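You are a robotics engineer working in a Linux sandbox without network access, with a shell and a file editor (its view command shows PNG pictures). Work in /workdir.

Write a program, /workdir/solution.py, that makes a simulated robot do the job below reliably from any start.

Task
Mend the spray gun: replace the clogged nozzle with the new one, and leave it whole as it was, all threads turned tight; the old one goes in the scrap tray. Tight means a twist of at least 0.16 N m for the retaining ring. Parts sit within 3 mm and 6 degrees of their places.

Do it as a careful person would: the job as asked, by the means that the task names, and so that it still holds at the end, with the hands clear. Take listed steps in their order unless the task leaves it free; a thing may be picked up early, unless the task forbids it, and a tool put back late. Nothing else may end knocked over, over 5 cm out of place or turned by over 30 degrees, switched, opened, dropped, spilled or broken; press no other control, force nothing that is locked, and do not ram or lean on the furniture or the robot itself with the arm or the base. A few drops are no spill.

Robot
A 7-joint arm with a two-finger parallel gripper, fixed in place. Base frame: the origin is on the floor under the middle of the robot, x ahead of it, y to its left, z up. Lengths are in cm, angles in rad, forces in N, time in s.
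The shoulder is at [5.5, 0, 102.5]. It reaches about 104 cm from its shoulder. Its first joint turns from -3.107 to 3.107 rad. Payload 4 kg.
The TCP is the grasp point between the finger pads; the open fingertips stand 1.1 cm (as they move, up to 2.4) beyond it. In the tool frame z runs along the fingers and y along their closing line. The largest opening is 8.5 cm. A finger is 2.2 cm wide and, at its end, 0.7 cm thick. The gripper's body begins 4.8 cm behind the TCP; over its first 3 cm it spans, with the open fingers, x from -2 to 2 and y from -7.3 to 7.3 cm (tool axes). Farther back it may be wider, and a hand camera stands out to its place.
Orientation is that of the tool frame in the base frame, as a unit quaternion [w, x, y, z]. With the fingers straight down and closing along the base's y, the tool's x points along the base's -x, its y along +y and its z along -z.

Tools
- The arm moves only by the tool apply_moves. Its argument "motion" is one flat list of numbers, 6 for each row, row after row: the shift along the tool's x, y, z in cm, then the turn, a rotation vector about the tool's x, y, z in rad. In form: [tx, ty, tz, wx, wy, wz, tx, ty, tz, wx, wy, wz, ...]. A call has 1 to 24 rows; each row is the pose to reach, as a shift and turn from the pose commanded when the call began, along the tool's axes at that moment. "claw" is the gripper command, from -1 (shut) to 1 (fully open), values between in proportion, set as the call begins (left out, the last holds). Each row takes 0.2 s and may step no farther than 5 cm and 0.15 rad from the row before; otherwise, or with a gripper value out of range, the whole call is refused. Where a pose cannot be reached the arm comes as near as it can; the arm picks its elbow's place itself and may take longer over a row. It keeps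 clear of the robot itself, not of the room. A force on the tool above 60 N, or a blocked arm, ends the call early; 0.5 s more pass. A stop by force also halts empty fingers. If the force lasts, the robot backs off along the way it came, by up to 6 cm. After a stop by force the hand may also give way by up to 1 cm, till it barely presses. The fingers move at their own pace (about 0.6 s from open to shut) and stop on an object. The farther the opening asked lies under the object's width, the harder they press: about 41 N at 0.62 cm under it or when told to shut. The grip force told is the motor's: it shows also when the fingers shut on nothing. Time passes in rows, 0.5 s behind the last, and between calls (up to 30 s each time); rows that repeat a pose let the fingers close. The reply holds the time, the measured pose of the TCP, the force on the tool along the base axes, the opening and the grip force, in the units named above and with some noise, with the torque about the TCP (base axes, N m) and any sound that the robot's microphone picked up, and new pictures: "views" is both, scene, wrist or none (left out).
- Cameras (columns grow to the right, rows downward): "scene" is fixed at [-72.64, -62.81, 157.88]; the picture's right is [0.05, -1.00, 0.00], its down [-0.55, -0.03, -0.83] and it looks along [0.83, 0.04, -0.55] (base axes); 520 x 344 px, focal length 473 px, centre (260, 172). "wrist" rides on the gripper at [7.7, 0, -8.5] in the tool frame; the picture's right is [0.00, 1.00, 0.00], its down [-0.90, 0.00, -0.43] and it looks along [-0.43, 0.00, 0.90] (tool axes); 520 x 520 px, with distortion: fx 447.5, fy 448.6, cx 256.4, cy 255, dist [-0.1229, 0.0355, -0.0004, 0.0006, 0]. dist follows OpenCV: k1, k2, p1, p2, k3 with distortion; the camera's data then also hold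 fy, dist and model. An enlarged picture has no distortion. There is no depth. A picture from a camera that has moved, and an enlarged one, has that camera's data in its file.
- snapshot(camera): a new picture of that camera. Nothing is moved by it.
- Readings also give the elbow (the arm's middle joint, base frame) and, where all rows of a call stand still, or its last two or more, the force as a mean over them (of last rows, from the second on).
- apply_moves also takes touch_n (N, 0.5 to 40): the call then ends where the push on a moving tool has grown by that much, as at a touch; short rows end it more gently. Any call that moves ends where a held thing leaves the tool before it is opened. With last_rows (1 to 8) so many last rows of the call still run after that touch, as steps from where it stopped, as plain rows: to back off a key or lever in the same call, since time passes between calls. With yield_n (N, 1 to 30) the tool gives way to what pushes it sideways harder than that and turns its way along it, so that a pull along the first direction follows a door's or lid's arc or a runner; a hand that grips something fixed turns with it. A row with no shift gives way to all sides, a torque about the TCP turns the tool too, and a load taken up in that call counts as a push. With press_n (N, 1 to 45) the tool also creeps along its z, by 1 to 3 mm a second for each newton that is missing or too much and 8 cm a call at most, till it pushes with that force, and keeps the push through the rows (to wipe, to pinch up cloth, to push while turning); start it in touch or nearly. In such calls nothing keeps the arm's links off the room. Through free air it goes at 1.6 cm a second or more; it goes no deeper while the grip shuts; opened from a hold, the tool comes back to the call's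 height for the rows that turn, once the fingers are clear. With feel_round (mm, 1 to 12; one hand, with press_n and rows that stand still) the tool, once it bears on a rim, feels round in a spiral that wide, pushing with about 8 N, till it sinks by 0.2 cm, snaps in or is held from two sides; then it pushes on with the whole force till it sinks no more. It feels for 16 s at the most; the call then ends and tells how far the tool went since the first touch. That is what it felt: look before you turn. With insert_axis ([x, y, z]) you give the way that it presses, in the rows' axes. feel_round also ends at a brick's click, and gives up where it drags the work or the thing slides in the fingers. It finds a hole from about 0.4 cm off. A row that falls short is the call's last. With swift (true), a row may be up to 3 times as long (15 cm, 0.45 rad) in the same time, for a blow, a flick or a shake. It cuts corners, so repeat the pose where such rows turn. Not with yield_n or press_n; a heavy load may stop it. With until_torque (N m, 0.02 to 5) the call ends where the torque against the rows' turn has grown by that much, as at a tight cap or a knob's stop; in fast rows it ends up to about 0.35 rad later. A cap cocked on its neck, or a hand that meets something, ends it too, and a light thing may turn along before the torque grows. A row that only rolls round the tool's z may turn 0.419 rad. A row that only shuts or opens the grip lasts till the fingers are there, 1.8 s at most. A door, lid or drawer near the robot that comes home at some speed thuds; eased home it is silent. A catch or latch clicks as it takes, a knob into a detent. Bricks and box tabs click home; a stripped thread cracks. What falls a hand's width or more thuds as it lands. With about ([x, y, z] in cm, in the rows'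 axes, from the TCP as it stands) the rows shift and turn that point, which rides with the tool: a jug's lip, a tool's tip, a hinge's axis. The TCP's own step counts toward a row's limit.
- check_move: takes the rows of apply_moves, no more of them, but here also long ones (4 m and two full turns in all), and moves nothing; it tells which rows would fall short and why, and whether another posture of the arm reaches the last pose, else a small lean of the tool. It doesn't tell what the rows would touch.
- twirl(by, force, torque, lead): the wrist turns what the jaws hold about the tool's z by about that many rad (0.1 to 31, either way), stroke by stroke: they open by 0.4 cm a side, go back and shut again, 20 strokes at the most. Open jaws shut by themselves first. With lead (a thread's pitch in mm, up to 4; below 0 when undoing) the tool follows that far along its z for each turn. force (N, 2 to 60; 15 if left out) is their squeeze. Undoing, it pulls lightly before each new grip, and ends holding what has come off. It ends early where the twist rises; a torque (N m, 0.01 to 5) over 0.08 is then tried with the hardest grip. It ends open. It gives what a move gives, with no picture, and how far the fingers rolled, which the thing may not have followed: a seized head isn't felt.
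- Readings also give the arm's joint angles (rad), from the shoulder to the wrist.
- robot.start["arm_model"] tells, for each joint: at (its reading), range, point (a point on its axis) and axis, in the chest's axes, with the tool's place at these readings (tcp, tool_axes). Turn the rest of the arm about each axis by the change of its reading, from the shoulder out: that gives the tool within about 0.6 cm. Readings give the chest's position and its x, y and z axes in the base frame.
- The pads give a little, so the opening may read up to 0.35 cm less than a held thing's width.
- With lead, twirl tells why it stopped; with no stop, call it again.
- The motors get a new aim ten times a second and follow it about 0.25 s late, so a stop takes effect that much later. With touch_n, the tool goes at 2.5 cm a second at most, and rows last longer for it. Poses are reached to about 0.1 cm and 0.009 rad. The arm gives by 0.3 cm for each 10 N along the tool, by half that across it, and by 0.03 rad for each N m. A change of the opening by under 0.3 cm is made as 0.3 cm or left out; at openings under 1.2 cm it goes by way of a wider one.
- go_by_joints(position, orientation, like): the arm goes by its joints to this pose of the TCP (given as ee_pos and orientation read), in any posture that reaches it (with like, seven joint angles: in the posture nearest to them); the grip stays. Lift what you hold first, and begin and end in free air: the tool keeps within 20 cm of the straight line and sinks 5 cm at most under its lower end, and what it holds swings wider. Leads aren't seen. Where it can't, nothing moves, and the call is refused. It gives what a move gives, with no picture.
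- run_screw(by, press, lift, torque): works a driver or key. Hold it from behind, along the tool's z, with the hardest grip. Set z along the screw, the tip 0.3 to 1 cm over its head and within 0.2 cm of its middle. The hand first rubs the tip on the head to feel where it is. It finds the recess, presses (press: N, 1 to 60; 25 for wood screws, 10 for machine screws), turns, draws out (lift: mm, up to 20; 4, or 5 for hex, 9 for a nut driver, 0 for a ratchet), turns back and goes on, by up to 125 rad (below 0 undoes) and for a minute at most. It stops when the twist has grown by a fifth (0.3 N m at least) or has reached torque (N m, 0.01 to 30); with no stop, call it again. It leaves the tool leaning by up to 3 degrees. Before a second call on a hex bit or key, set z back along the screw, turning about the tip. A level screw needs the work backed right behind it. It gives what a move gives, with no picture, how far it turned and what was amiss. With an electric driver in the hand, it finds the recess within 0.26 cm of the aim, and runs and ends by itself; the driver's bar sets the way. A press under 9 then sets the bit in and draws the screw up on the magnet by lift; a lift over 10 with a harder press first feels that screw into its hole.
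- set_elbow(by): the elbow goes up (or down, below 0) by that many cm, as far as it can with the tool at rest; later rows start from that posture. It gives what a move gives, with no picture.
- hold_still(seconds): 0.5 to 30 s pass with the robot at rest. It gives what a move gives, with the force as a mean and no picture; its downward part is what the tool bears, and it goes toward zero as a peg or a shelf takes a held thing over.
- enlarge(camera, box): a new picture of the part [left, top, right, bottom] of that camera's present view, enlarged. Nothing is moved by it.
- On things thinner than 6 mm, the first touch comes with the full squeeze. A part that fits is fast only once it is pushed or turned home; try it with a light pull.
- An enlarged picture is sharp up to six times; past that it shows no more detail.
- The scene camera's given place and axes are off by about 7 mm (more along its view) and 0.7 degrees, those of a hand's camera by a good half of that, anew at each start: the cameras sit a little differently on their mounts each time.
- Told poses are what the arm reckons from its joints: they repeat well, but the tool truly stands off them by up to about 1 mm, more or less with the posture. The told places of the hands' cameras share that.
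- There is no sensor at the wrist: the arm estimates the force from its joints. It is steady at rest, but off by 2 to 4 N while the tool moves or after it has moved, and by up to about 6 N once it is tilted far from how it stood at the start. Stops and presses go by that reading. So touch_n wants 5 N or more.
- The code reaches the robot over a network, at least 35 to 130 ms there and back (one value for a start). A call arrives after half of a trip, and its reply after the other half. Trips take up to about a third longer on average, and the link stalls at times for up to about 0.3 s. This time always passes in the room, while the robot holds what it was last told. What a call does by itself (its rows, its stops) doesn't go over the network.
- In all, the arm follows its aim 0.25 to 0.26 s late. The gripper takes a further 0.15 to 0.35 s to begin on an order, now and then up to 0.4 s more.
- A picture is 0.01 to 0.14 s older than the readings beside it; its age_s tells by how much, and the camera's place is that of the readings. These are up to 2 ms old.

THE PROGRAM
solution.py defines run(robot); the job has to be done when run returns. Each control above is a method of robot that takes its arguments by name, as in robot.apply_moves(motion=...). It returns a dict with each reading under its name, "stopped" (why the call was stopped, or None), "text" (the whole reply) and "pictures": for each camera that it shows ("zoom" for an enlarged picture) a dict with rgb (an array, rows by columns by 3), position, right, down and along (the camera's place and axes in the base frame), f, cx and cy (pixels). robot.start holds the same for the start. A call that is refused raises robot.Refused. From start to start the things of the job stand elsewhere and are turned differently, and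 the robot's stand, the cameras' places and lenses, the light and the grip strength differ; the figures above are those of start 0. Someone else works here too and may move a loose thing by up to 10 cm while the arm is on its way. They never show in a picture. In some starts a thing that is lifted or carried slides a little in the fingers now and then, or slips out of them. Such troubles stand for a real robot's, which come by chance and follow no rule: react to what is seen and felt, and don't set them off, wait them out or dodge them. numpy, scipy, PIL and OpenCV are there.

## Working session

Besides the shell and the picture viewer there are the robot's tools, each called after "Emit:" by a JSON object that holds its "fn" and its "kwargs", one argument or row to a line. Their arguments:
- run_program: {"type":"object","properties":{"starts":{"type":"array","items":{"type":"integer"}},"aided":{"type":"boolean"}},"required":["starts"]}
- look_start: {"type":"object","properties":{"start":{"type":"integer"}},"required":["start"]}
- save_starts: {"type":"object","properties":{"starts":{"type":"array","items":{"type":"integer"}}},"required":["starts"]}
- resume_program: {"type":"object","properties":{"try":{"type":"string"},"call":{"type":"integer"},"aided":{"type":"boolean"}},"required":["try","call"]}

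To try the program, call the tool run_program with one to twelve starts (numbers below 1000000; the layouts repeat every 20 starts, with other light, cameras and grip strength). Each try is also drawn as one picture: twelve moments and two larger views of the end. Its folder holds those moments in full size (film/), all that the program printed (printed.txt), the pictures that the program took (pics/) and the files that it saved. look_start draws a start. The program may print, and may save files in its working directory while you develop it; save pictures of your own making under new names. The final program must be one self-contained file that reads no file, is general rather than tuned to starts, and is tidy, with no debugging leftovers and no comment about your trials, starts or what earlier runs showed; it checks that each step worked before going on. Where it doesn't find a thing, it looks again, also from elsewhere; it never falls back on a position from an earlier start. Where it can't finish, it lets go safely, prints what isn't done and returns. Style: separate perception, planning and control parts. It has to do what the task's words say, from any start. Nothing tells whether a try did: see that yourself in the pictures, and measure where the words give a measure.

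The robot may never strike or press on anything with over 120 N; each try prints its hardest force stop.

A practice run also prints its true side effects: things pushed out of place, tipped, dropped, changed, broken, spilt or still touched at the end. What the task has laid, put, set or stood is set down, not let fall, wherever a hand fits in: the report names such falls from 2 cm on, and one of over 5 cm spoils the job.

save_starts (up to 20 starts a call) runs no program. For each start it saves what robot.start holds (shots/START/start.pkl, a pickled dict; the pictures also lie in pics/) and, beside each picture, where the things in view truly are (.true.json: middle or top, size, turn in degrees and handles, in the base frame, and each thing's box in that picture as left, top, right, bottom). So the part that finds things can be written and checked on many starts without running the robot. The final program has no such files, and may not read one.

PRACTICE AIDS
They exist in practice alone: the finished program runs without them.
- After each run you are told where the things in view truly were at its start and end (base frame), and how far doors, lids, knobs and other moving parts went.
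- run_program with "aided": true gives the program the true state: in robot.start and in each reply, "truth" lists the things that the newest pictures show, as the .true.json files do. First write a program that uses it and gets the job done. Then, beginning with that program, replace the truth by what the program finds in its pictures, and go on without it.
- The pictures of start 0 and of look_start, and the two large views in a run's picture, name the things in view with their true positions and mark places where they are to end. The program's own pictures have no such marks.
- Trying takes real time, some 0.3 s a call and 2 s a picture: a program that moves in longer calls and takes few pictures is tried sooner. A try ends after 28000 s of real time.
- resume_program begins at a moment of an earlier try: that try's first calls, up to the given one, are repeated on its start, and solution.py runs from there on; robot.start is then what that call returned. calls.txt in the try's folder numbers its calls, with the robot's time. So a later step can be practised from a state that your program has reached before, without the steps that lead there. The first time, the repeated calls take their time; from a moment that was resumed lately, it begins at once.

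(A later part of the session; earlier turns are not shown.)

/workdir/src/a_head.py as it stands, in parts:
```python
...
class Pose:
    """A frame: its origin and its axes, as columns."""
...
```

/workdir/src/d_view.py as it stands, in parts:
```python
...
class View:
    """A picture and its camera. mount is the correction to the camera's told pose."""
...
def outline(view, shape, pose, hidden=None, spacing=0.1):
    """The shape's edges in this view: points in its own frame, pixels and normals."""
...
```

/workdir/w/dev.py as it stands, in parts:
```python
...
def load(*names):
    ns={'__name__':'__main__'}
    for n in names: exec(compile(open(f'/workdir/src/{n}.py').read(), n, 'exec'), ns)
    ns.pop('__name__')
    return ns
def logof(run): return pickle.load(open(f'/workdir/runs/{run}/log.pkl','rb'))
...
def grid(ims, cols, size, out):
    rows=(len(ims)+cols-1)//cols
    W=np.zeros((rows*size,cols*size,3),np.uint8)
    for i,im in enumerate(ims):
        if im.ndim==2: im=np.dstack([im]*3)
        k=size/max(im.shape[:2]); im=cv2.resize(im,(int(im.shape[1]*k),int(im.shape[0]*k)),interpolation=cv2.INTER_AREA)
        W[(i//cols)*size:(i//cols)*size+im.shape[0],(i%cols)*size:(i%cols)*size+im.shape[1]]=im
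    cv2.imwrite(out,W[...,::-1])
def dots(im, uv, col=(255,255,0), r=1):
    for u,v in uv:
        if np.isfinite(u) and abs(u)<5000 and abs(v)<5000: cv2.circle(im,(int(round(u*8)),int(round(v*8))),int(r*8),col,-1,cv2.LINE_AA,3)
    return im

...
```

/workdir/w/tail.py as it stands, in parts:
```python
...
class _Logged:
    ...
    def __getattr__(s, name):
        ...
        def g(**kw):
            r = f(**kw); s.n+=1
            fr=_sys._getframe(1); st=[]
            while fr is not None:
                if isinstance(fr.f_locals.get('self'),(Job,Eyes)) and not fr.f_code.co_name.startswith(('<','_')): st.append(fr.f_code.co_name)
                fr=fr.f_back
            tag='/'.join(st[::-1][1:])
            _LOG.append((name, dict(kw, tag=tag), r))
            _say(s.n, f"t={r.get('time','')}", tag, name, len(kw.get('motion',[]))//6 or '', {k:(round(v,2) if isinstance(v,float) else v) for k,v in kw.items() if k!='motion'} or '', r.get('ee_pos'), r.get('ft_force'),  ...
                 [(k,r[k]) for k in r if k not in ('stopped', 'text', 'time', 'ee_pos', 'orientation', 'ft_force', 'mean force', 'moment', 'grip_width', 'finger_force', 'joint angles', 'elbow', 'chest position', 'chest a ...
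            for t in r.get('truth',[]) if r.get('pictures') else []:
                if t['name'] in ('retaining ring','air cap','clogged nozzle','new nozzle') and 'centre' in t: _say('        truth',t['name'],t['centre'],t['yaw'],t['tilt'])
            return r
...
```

View /workdir/w/m.png

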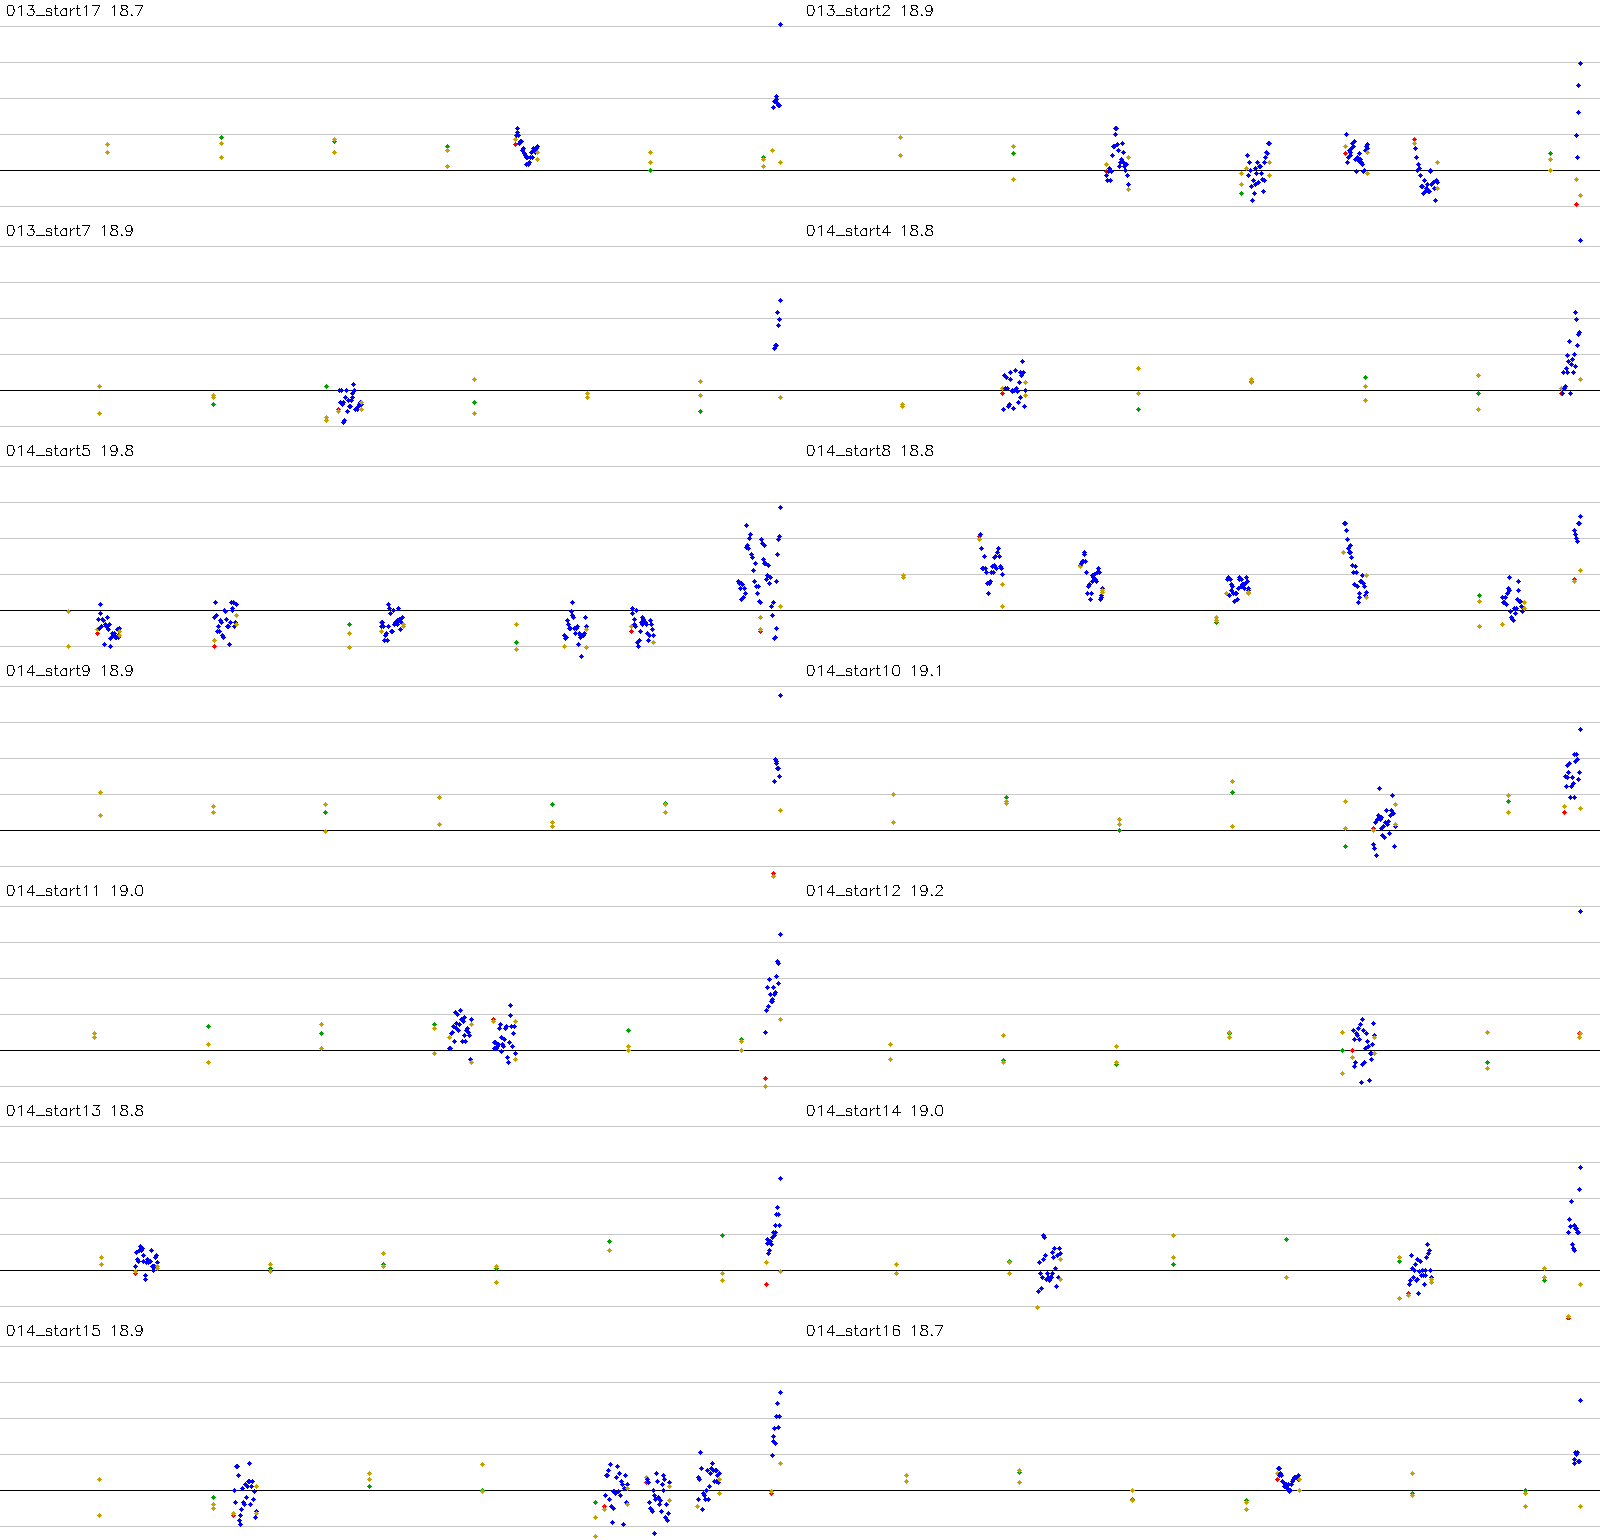

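```bash
cd /workdir && grep -n -B1 "NOZZLE" runs/014_start8/trace.txt | cut -c1-170; ls runs/014_start8/pics | tr '\n' ' ' | sed 's/\.json//g' | cut -c1-900; cat w/mont.py
```

```text
79-        truth clogged nozzle [26.9, -50.9, 83.2] -135.0 0
80:     FIT ['NOZZLE'] 0.75 p=[16.7, -49.54, 74.02] axis=[0.002, 0.003, 1.0] yaw=-0.0
--
189-        truth clogged nozzle [26.9, -50.9, 83.2] -135.0 0
190:     FIT ['NOZZLE'] 0.86 p=[26.86, -50.89, 81.52] axis=[0.003, -0.001, 1.0] yaw=0.0
--
200-        truth clogged nozzle [15.9, -62.0, 80.6] -155.0 0
201:     FIT ['NOZZLE'] 0.72 p=[15.91, -62.04, 78.92] axis=[0.01, 0.003, 1.0] yaw=-20.0
--
215-        truth clogged nozzle [15.9, -62.0, 76.1] -154.0 0
216:     FIT ['NOZZLE'] 0.49 p=[16.81, -49.35, 74.03] axis=[0.004, -0.002, 1.0] yaw=-0.0
--
227-        truth retaining ring [21.8, -40.9, 74.8] -2.0 0
228:     FIT ['NOZZLE'] 0.71 p=[16.65, -49.52, 74.02] axis=[0.004, 0.003, 1.0] yaw=-0.0
--
248-        truth clogged nozzle [15.9, -62.0, 76.1] -154.0 0
249:     FIT ['NOZZLE'] 0.52 p=[16.81, -49.35, 74.03] axis=[0.003, -0.002, 1.0] yaw=-0.0
--
259-        truth clogged nozzle [15.9, -62.0, 76.1] -154.0 0
260:     FIT ['NOZZLE'] 0.79 p=[26.9, -50.91, 86.01] axis=[-0.009, -0.0, 1.0] yaw=60.2
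000_scene 000_scene.png 000_wrist 000_wrist.png 001_scene 001_scene.png 002_zoom 002_zoom.png 007_wrist 007_wrist.png 008_zoom 008_zoom.png 010_zoom 010_zoom.png 013_zoom 013_zoom.png 015_zoom 015_zoom.png 018_zoom 018_zoom.png 020_zoom 020_zoom.png 023_zoom 023_zoom.png 028_wrist 028_wrist.png 029_zoom 029_zoom.png 031_wrist 031_wrist.png 034_wrist 034_wrist.png 098_zoom 098_zoom.png 109_zoom 109_zoom.png 117_zoom 117_zoom.png 128_zoom 128_zoom.png 135_zoom 135_zoom.png 144_zoom 144_zoom.png 149_wrist 149_wrist.png 150_zoom 150_zoom.png 152_wrist 152_wrist.png 154_wrist 154_wrist.png 158_zoom 158_zoom.png 165_zoom 165_zoom.png 178_zoom 178_zoom.png 187_zoom 187_zoom.png 194_zoom 194_zoom.png 199_zoom 199_zoom.png 208_zoom 208_zoom.png 
import sys
from PIL import Image, ImageDraw
def mont(files, out, cols=3, size=520):
    rows=(len(files)+cols-1)//cols
    W=Image.new('RGB',(size*cols,size*rows))
    d=ImageDraw.Draw(W)
    for i,f in enumerate(files):
        im=Image.open(f).convert('RGB')
        k=size/max(im.size)
        if abs(k-1)>1e-6: im=im.resize((int(im.width*k),int(im.height*k)),Image.LANCZOS)
        W.paste(im,((i%cols)*size,(i//cols)*size))
        d.text(((i%cols)*size+3,(i//cols)*size+3),'/'.join(f.split('/')[-3:]).replace('/pics',''),fill=(255,255,0))
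    W.save(out)
if __name__=='__main__':
    mont(sys.argv[4:], sys.argv[1], int(sys.argv[2]), int(sys.argv[3]))
```

```bash
cd /workdir && cat > w/fits.py <<'E'
"""fits.py run shape|all [call numbers]: draws the logged fits on their pictures"""
from dev import *
globals().update(load('a_head','b_shape','c_parts','d_view'))
run=sys.argv[1]; want=[int(a) for a in sys.argv[2:]]
L=logof(run); ims=[]; n=-1
for name,kw,rep in L:
    if name!='fit':
        n+=1
        if rep.get('pictures',{}).get('zoom'): picture,at=rep['pictures']['zoom'],n
    elif at in want:
        v=View(picture); v.camera=Pose(*kw['camera']); im=v.rgb.copy()
        dots(im,outline(v,globals()[kw['shape'][0]],Pose(*kw['pose']))[1],r=0.8)
        cv2.putText(im,f"{at} {kw['q']:.2f}",(5,20),0,0.7,(255,255,0),2); ims.append(im)
grid(ims,min(len(ims),3),520,'/workdir/w/m.png')
E
cd w && python3 fits.py 014_start8 29 144 158 165 15 135
```

```text
(no output)
```

View /workdir/w/m.png

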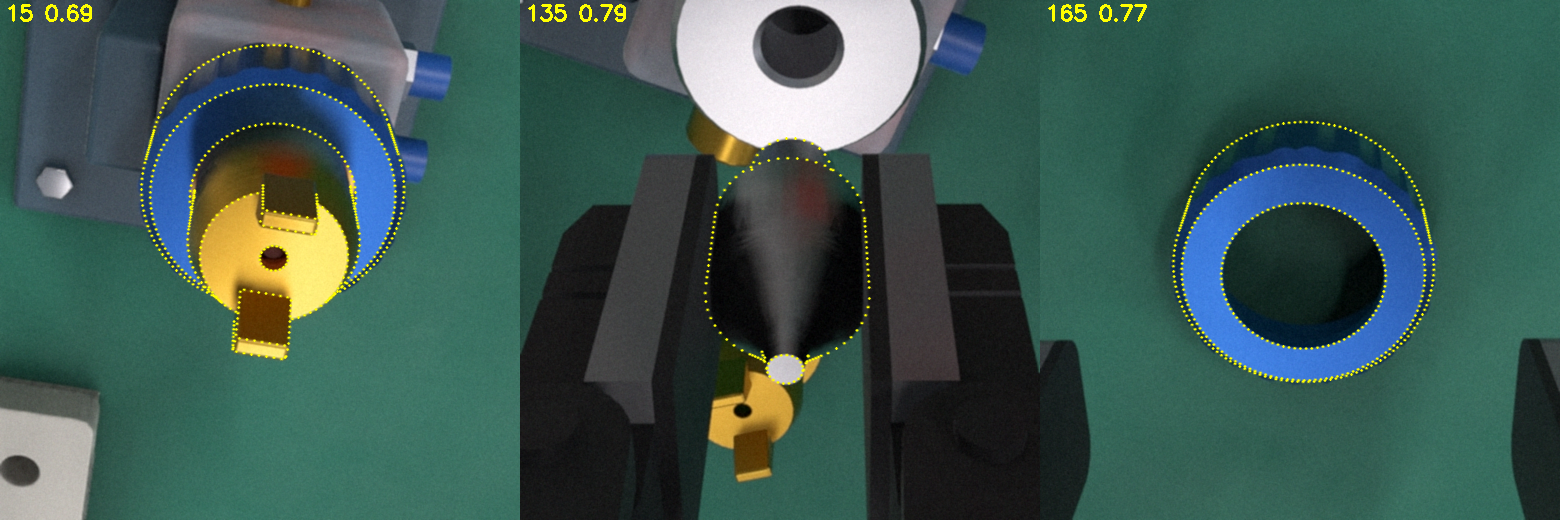

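```bash
cd /workdir && grep -n "enlarge" runs/014_start8/trace.txt | cut -c1-70 | tr '\n' ';'; cd w; python3 -c "
from dev import *
L=logof('014_start8'); n=-1
for name,kw,rep in L:
    if name!='fit': n+=1
    if name=='enlarge': print(n,kw['tag'],end='; ')
print(n)
"; tail -2 ../runs/014_start8/trace.txt | cut -c1-100; ls -la ../runs/014_start8
```

```text
5:2 t= find_gun/gun_in_sight/zoom enlarge  {'camera': 'scene', 'box': ;18:7 t= find_gun/gun_in_sight/zoom enlarge  {'camera': 'wrist', 'box':;25:9 t= find_gun/sight_head/zoom enlarge  {'camera': 'wrist', 'box': [;32:11 t= find_gun/sight_head/zoom enlarge  {'camera': 'wrist', 'box': ;39:13 t= find_gun/sight_head/zoom enlarge  {'camera': 'wrist', 'box': ;46:15 t= find_gun/sight_head/zoom enlarge  {'camera': 'wrist', 'box': ;53:17 t= find_gun/sight_head/zoom enlarge  {'camera': 'wrist', 'box': ;60:19 t= find_gun/sight_head/zoom enlarge  {'camera': 'wrist', 'box': ;75:24 t= survey/spot/standing/zoom enlarge  {'camera': 'wrist', 'box':;141:77 t= carry/park/set_down/hold_over/measure_load/in_hand/zoom enla;157:86 t= carry/pick/standing/zoom enlarge  {'camera': 'wrist', 'box':;169:93 t= carry/park/set_down/hold_over/measure_load/in_hand/zoom enla;185:102 t= carry/pick/standing/zoom enlarge  {'camera': 'wrist', 'box';196:108 t= carry/set_down/hold_over/measure_load/in_hand/zoom enlarge ;211:116 t= carry/pick/standing/zoom enlarge  {'camera': 'wrist', 'box';224:121 t= carry/pick/survey/spot/standing/zoom enlarge  {'camera': 'w;244:129 t= carry/pick/standing/zoom enlarge  {'camera': 'wrist', 'box';255:135 t= carry/seat/hold_over/measure_load/in_hand/zoom enlarge  {'c;273:146 t= carry/pick/standing/zoom enlarge  {'camera': 'wrist', 'box';286:154 t= carry/seat/hold_over/measure_load/in_hand/zoom enlarge  {'c;300:161 t= standing/zoom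 enlarge  {'camera': 'wrist', 'box': [160, 180;309:165 t= carry/pick/standing/zoom enlarge  {'camera': 'wrist', 'box';322:173 t= carry/seat/hold_over/measure_load/in_hand/zoom enlarge  {'c;2 find_gun/gun_in_sight/zoom; 7 find_gun/gun_in_sight/zoom; 9 find_gun/sight_head/zoom; 11 find_gun/sight_head/zoom; 13 find_gun/sight_head/zoom; 15 find_gun/sight_head/zoom; 17 find_gun/sight_head/zoom; 19 find_gun/sight_head/zoom; 24 survey/spot/standing/zoom; 77 carry/park/set_down/hold_over/measure_load/in_hand/zoom; 86 carry/pick/standing/zoom; 93 carry/park/set_down/hold_over/measure_load/in_hand/zoom; 102 carry/pick/standing/zoom; 108 carry/set_down/hold_over/measure_load/in_hand/zoom; 116 carry/pick/standing/zoom; 121 carry/pick/survey/spot/standing/zoom; 129 carry/pick/standing/zoom; 135 carry/seat/hold_over/measure_load/in_hand/zoom; 146 carry/pick/standing/zoom; 154 carry/seat/hold_over/measure_load/in_hand/zoom; 161 standing/zoom; 165 carry/pick/standing/zoom; 173 carry/seat/hold_over/measure_load/in_hand/zoom; 356
355 t=541.2 screw_ring/rise apply_moves 5  [26.88, -50.94, 88.79] [0.9, 1.3, -0.6] 0.08 5.89 0.1  
356 t=543.2 rise apply_moves 7  [26.82, -50.94, 96.79] [0.6, 0.0, 0.0] -0.16 5.89 0.1  
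total 28060
drwxr-xr-x  4 agent agent     4096 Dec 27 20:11 .
drwxr-xr-x 40 agent agent     4096 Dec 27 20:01 ..
-rw-r--r--  1 agent agent     8261 Jan  1  1970 calls.txt
drwxr-xr-x  2 agent agent     4096 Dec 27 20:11 film
-rw-r--r--  1 agent agent  1518941 Jan  1  1970 film.png
-rw-r--r--  1 agent agent 27059293 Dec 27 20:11 log.pkl
drwxr-xr-x  2 agent agent     4096 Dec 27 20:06 pics
-rw-r--r--  1 agent agent        0 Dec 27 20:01 printed.txt
-rw-r--r--  1 agent agent    61309 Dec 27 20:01 solution.py
-rw-r--r--  1 agent agent    53572 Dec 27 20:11 trace.txt
```

```bash
cd /workdir/w && python3 fits.py 014_start8 24 116 129
```

```text
(no output)
```

View /workdir/w/m.png

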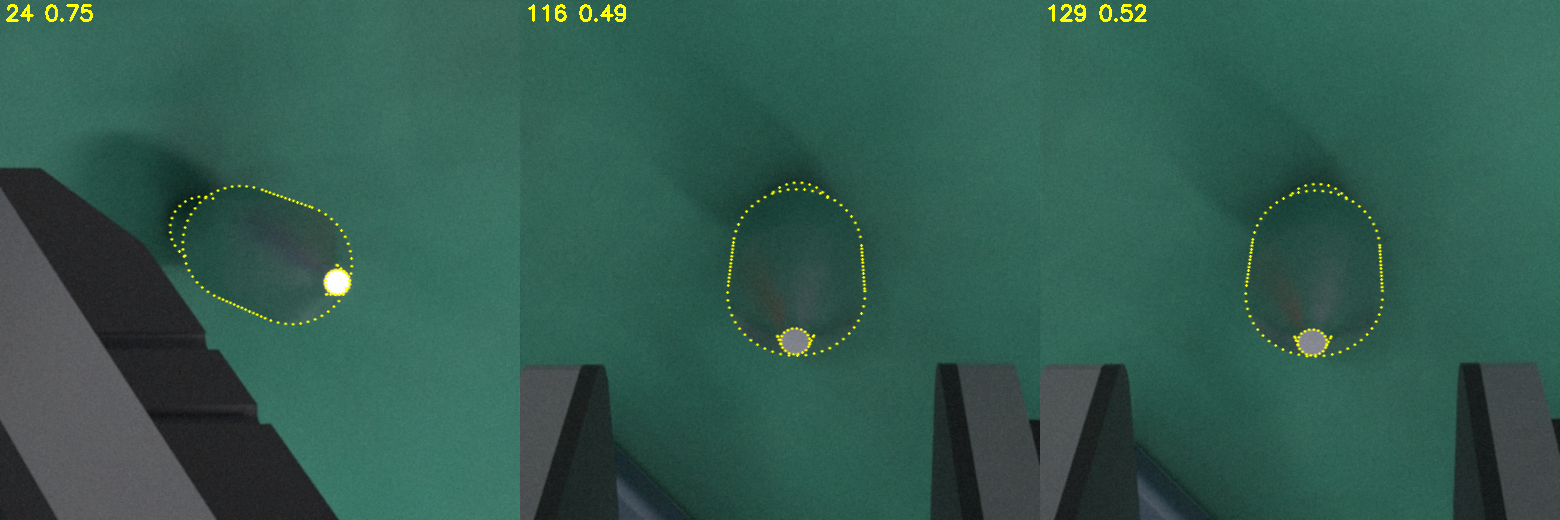

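```bash
cd /workdir/w && python3 - <<'E'
from dev import *
import collections
S=collections.defaultdict(list)
for f in sorted(glob.glob('../runs/01[234]_*')):
    tag=None
    for name,kw,rep in logof(f.split('/')[-1]):
        if name!='fit': tag=kw.get('tag')
        else: S[kw['shape'][0],tag.split('/')[-3] if tag.count('/')>1 else tag].append(round(kw['q'],2))
for k,v in S.items(): print(k,len(v),sorted(v)[:14],max(v))
E
python3 mont.py m.png 3 520 ../runs/014_start8/pics/008_zoom.png ../runs/014_start8/pics/028_wrist.png ../runs/014_start8/pics/031_wrist.png
```

```text
('HEAD', 'find_gun') 152 [0.33, 0.35, 0.63, 0.67, 0.67, 0.68, 0.68, 0.69, 0.69, 0.69, 0.69, 0.69, 0.69, 0.69] 0.8
('NOZZLE', 'spot') 20 [0.62, 0.65, 0.7, 0.71, 0.72, 0.72, 0.74, 0.75, 0.77, 0.78, 0.83, 0.84, 0.85, 0.87] 0.91
('RING', 'measure_load') 40 [0.72, 0.73, 0.73, 0.75, 0.75, 0.76, 0.77, 0.77, 0.77, 0.77, 0.77, 0.77, 0.77, 0.78] 0.83
('CAP', 'pick') 37 [0.07, 0.81, 0.83, 0.83, 0.84, 0.84, 0.85, 0.85, 0.85, 0.85, 0.86, 0.86, 0.86, 0.86] 0.91
('CAP', 'measure_load') 35 [0.79, 0.79, 0.83, 0.84, 0.84, 0.85, 0.87, 0.87, 0.87, 0.87, 0.88, 0.88, 0.88, 0.88] 0.92
('NOZZLE', 'pick') 37 [0.49, 0.52, 0.71, 0.72, 0.72, 0.74, 0.76, 0.78, 0.79, 0.79, 0.81, 0.81, 0.82, 0.82] 0.93
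('NOZZLE', 'measure_load') 35 [0.69, 0.7, 0.71, 0.72, 0.72, 0.72, 0.72, 0.73, 0.73, 0.73, 0.73, 0.74, 0.74, 0.75] 0.86
('RING', 'pick') 18 [0.08, 0.08, 0.72, 0.73, 0.74, 0.74, 0.75, 0.75, 0.75, 0.76, 0.76, 0.76, 0.76, 0.77] 0.79
('RING', 'spot') 3 [0.3, 0.74, 0.76] 0.76
('CAP', 'standing/zoom') 12 [0.81, 0.85, 0.87, 0.9, 0.91, 0.91, 0.92, 0.92, 0.92, 0.92, 0.93, 0.93] 0.93
('CAP', 'spot') 1 [0.82] 0.82
```

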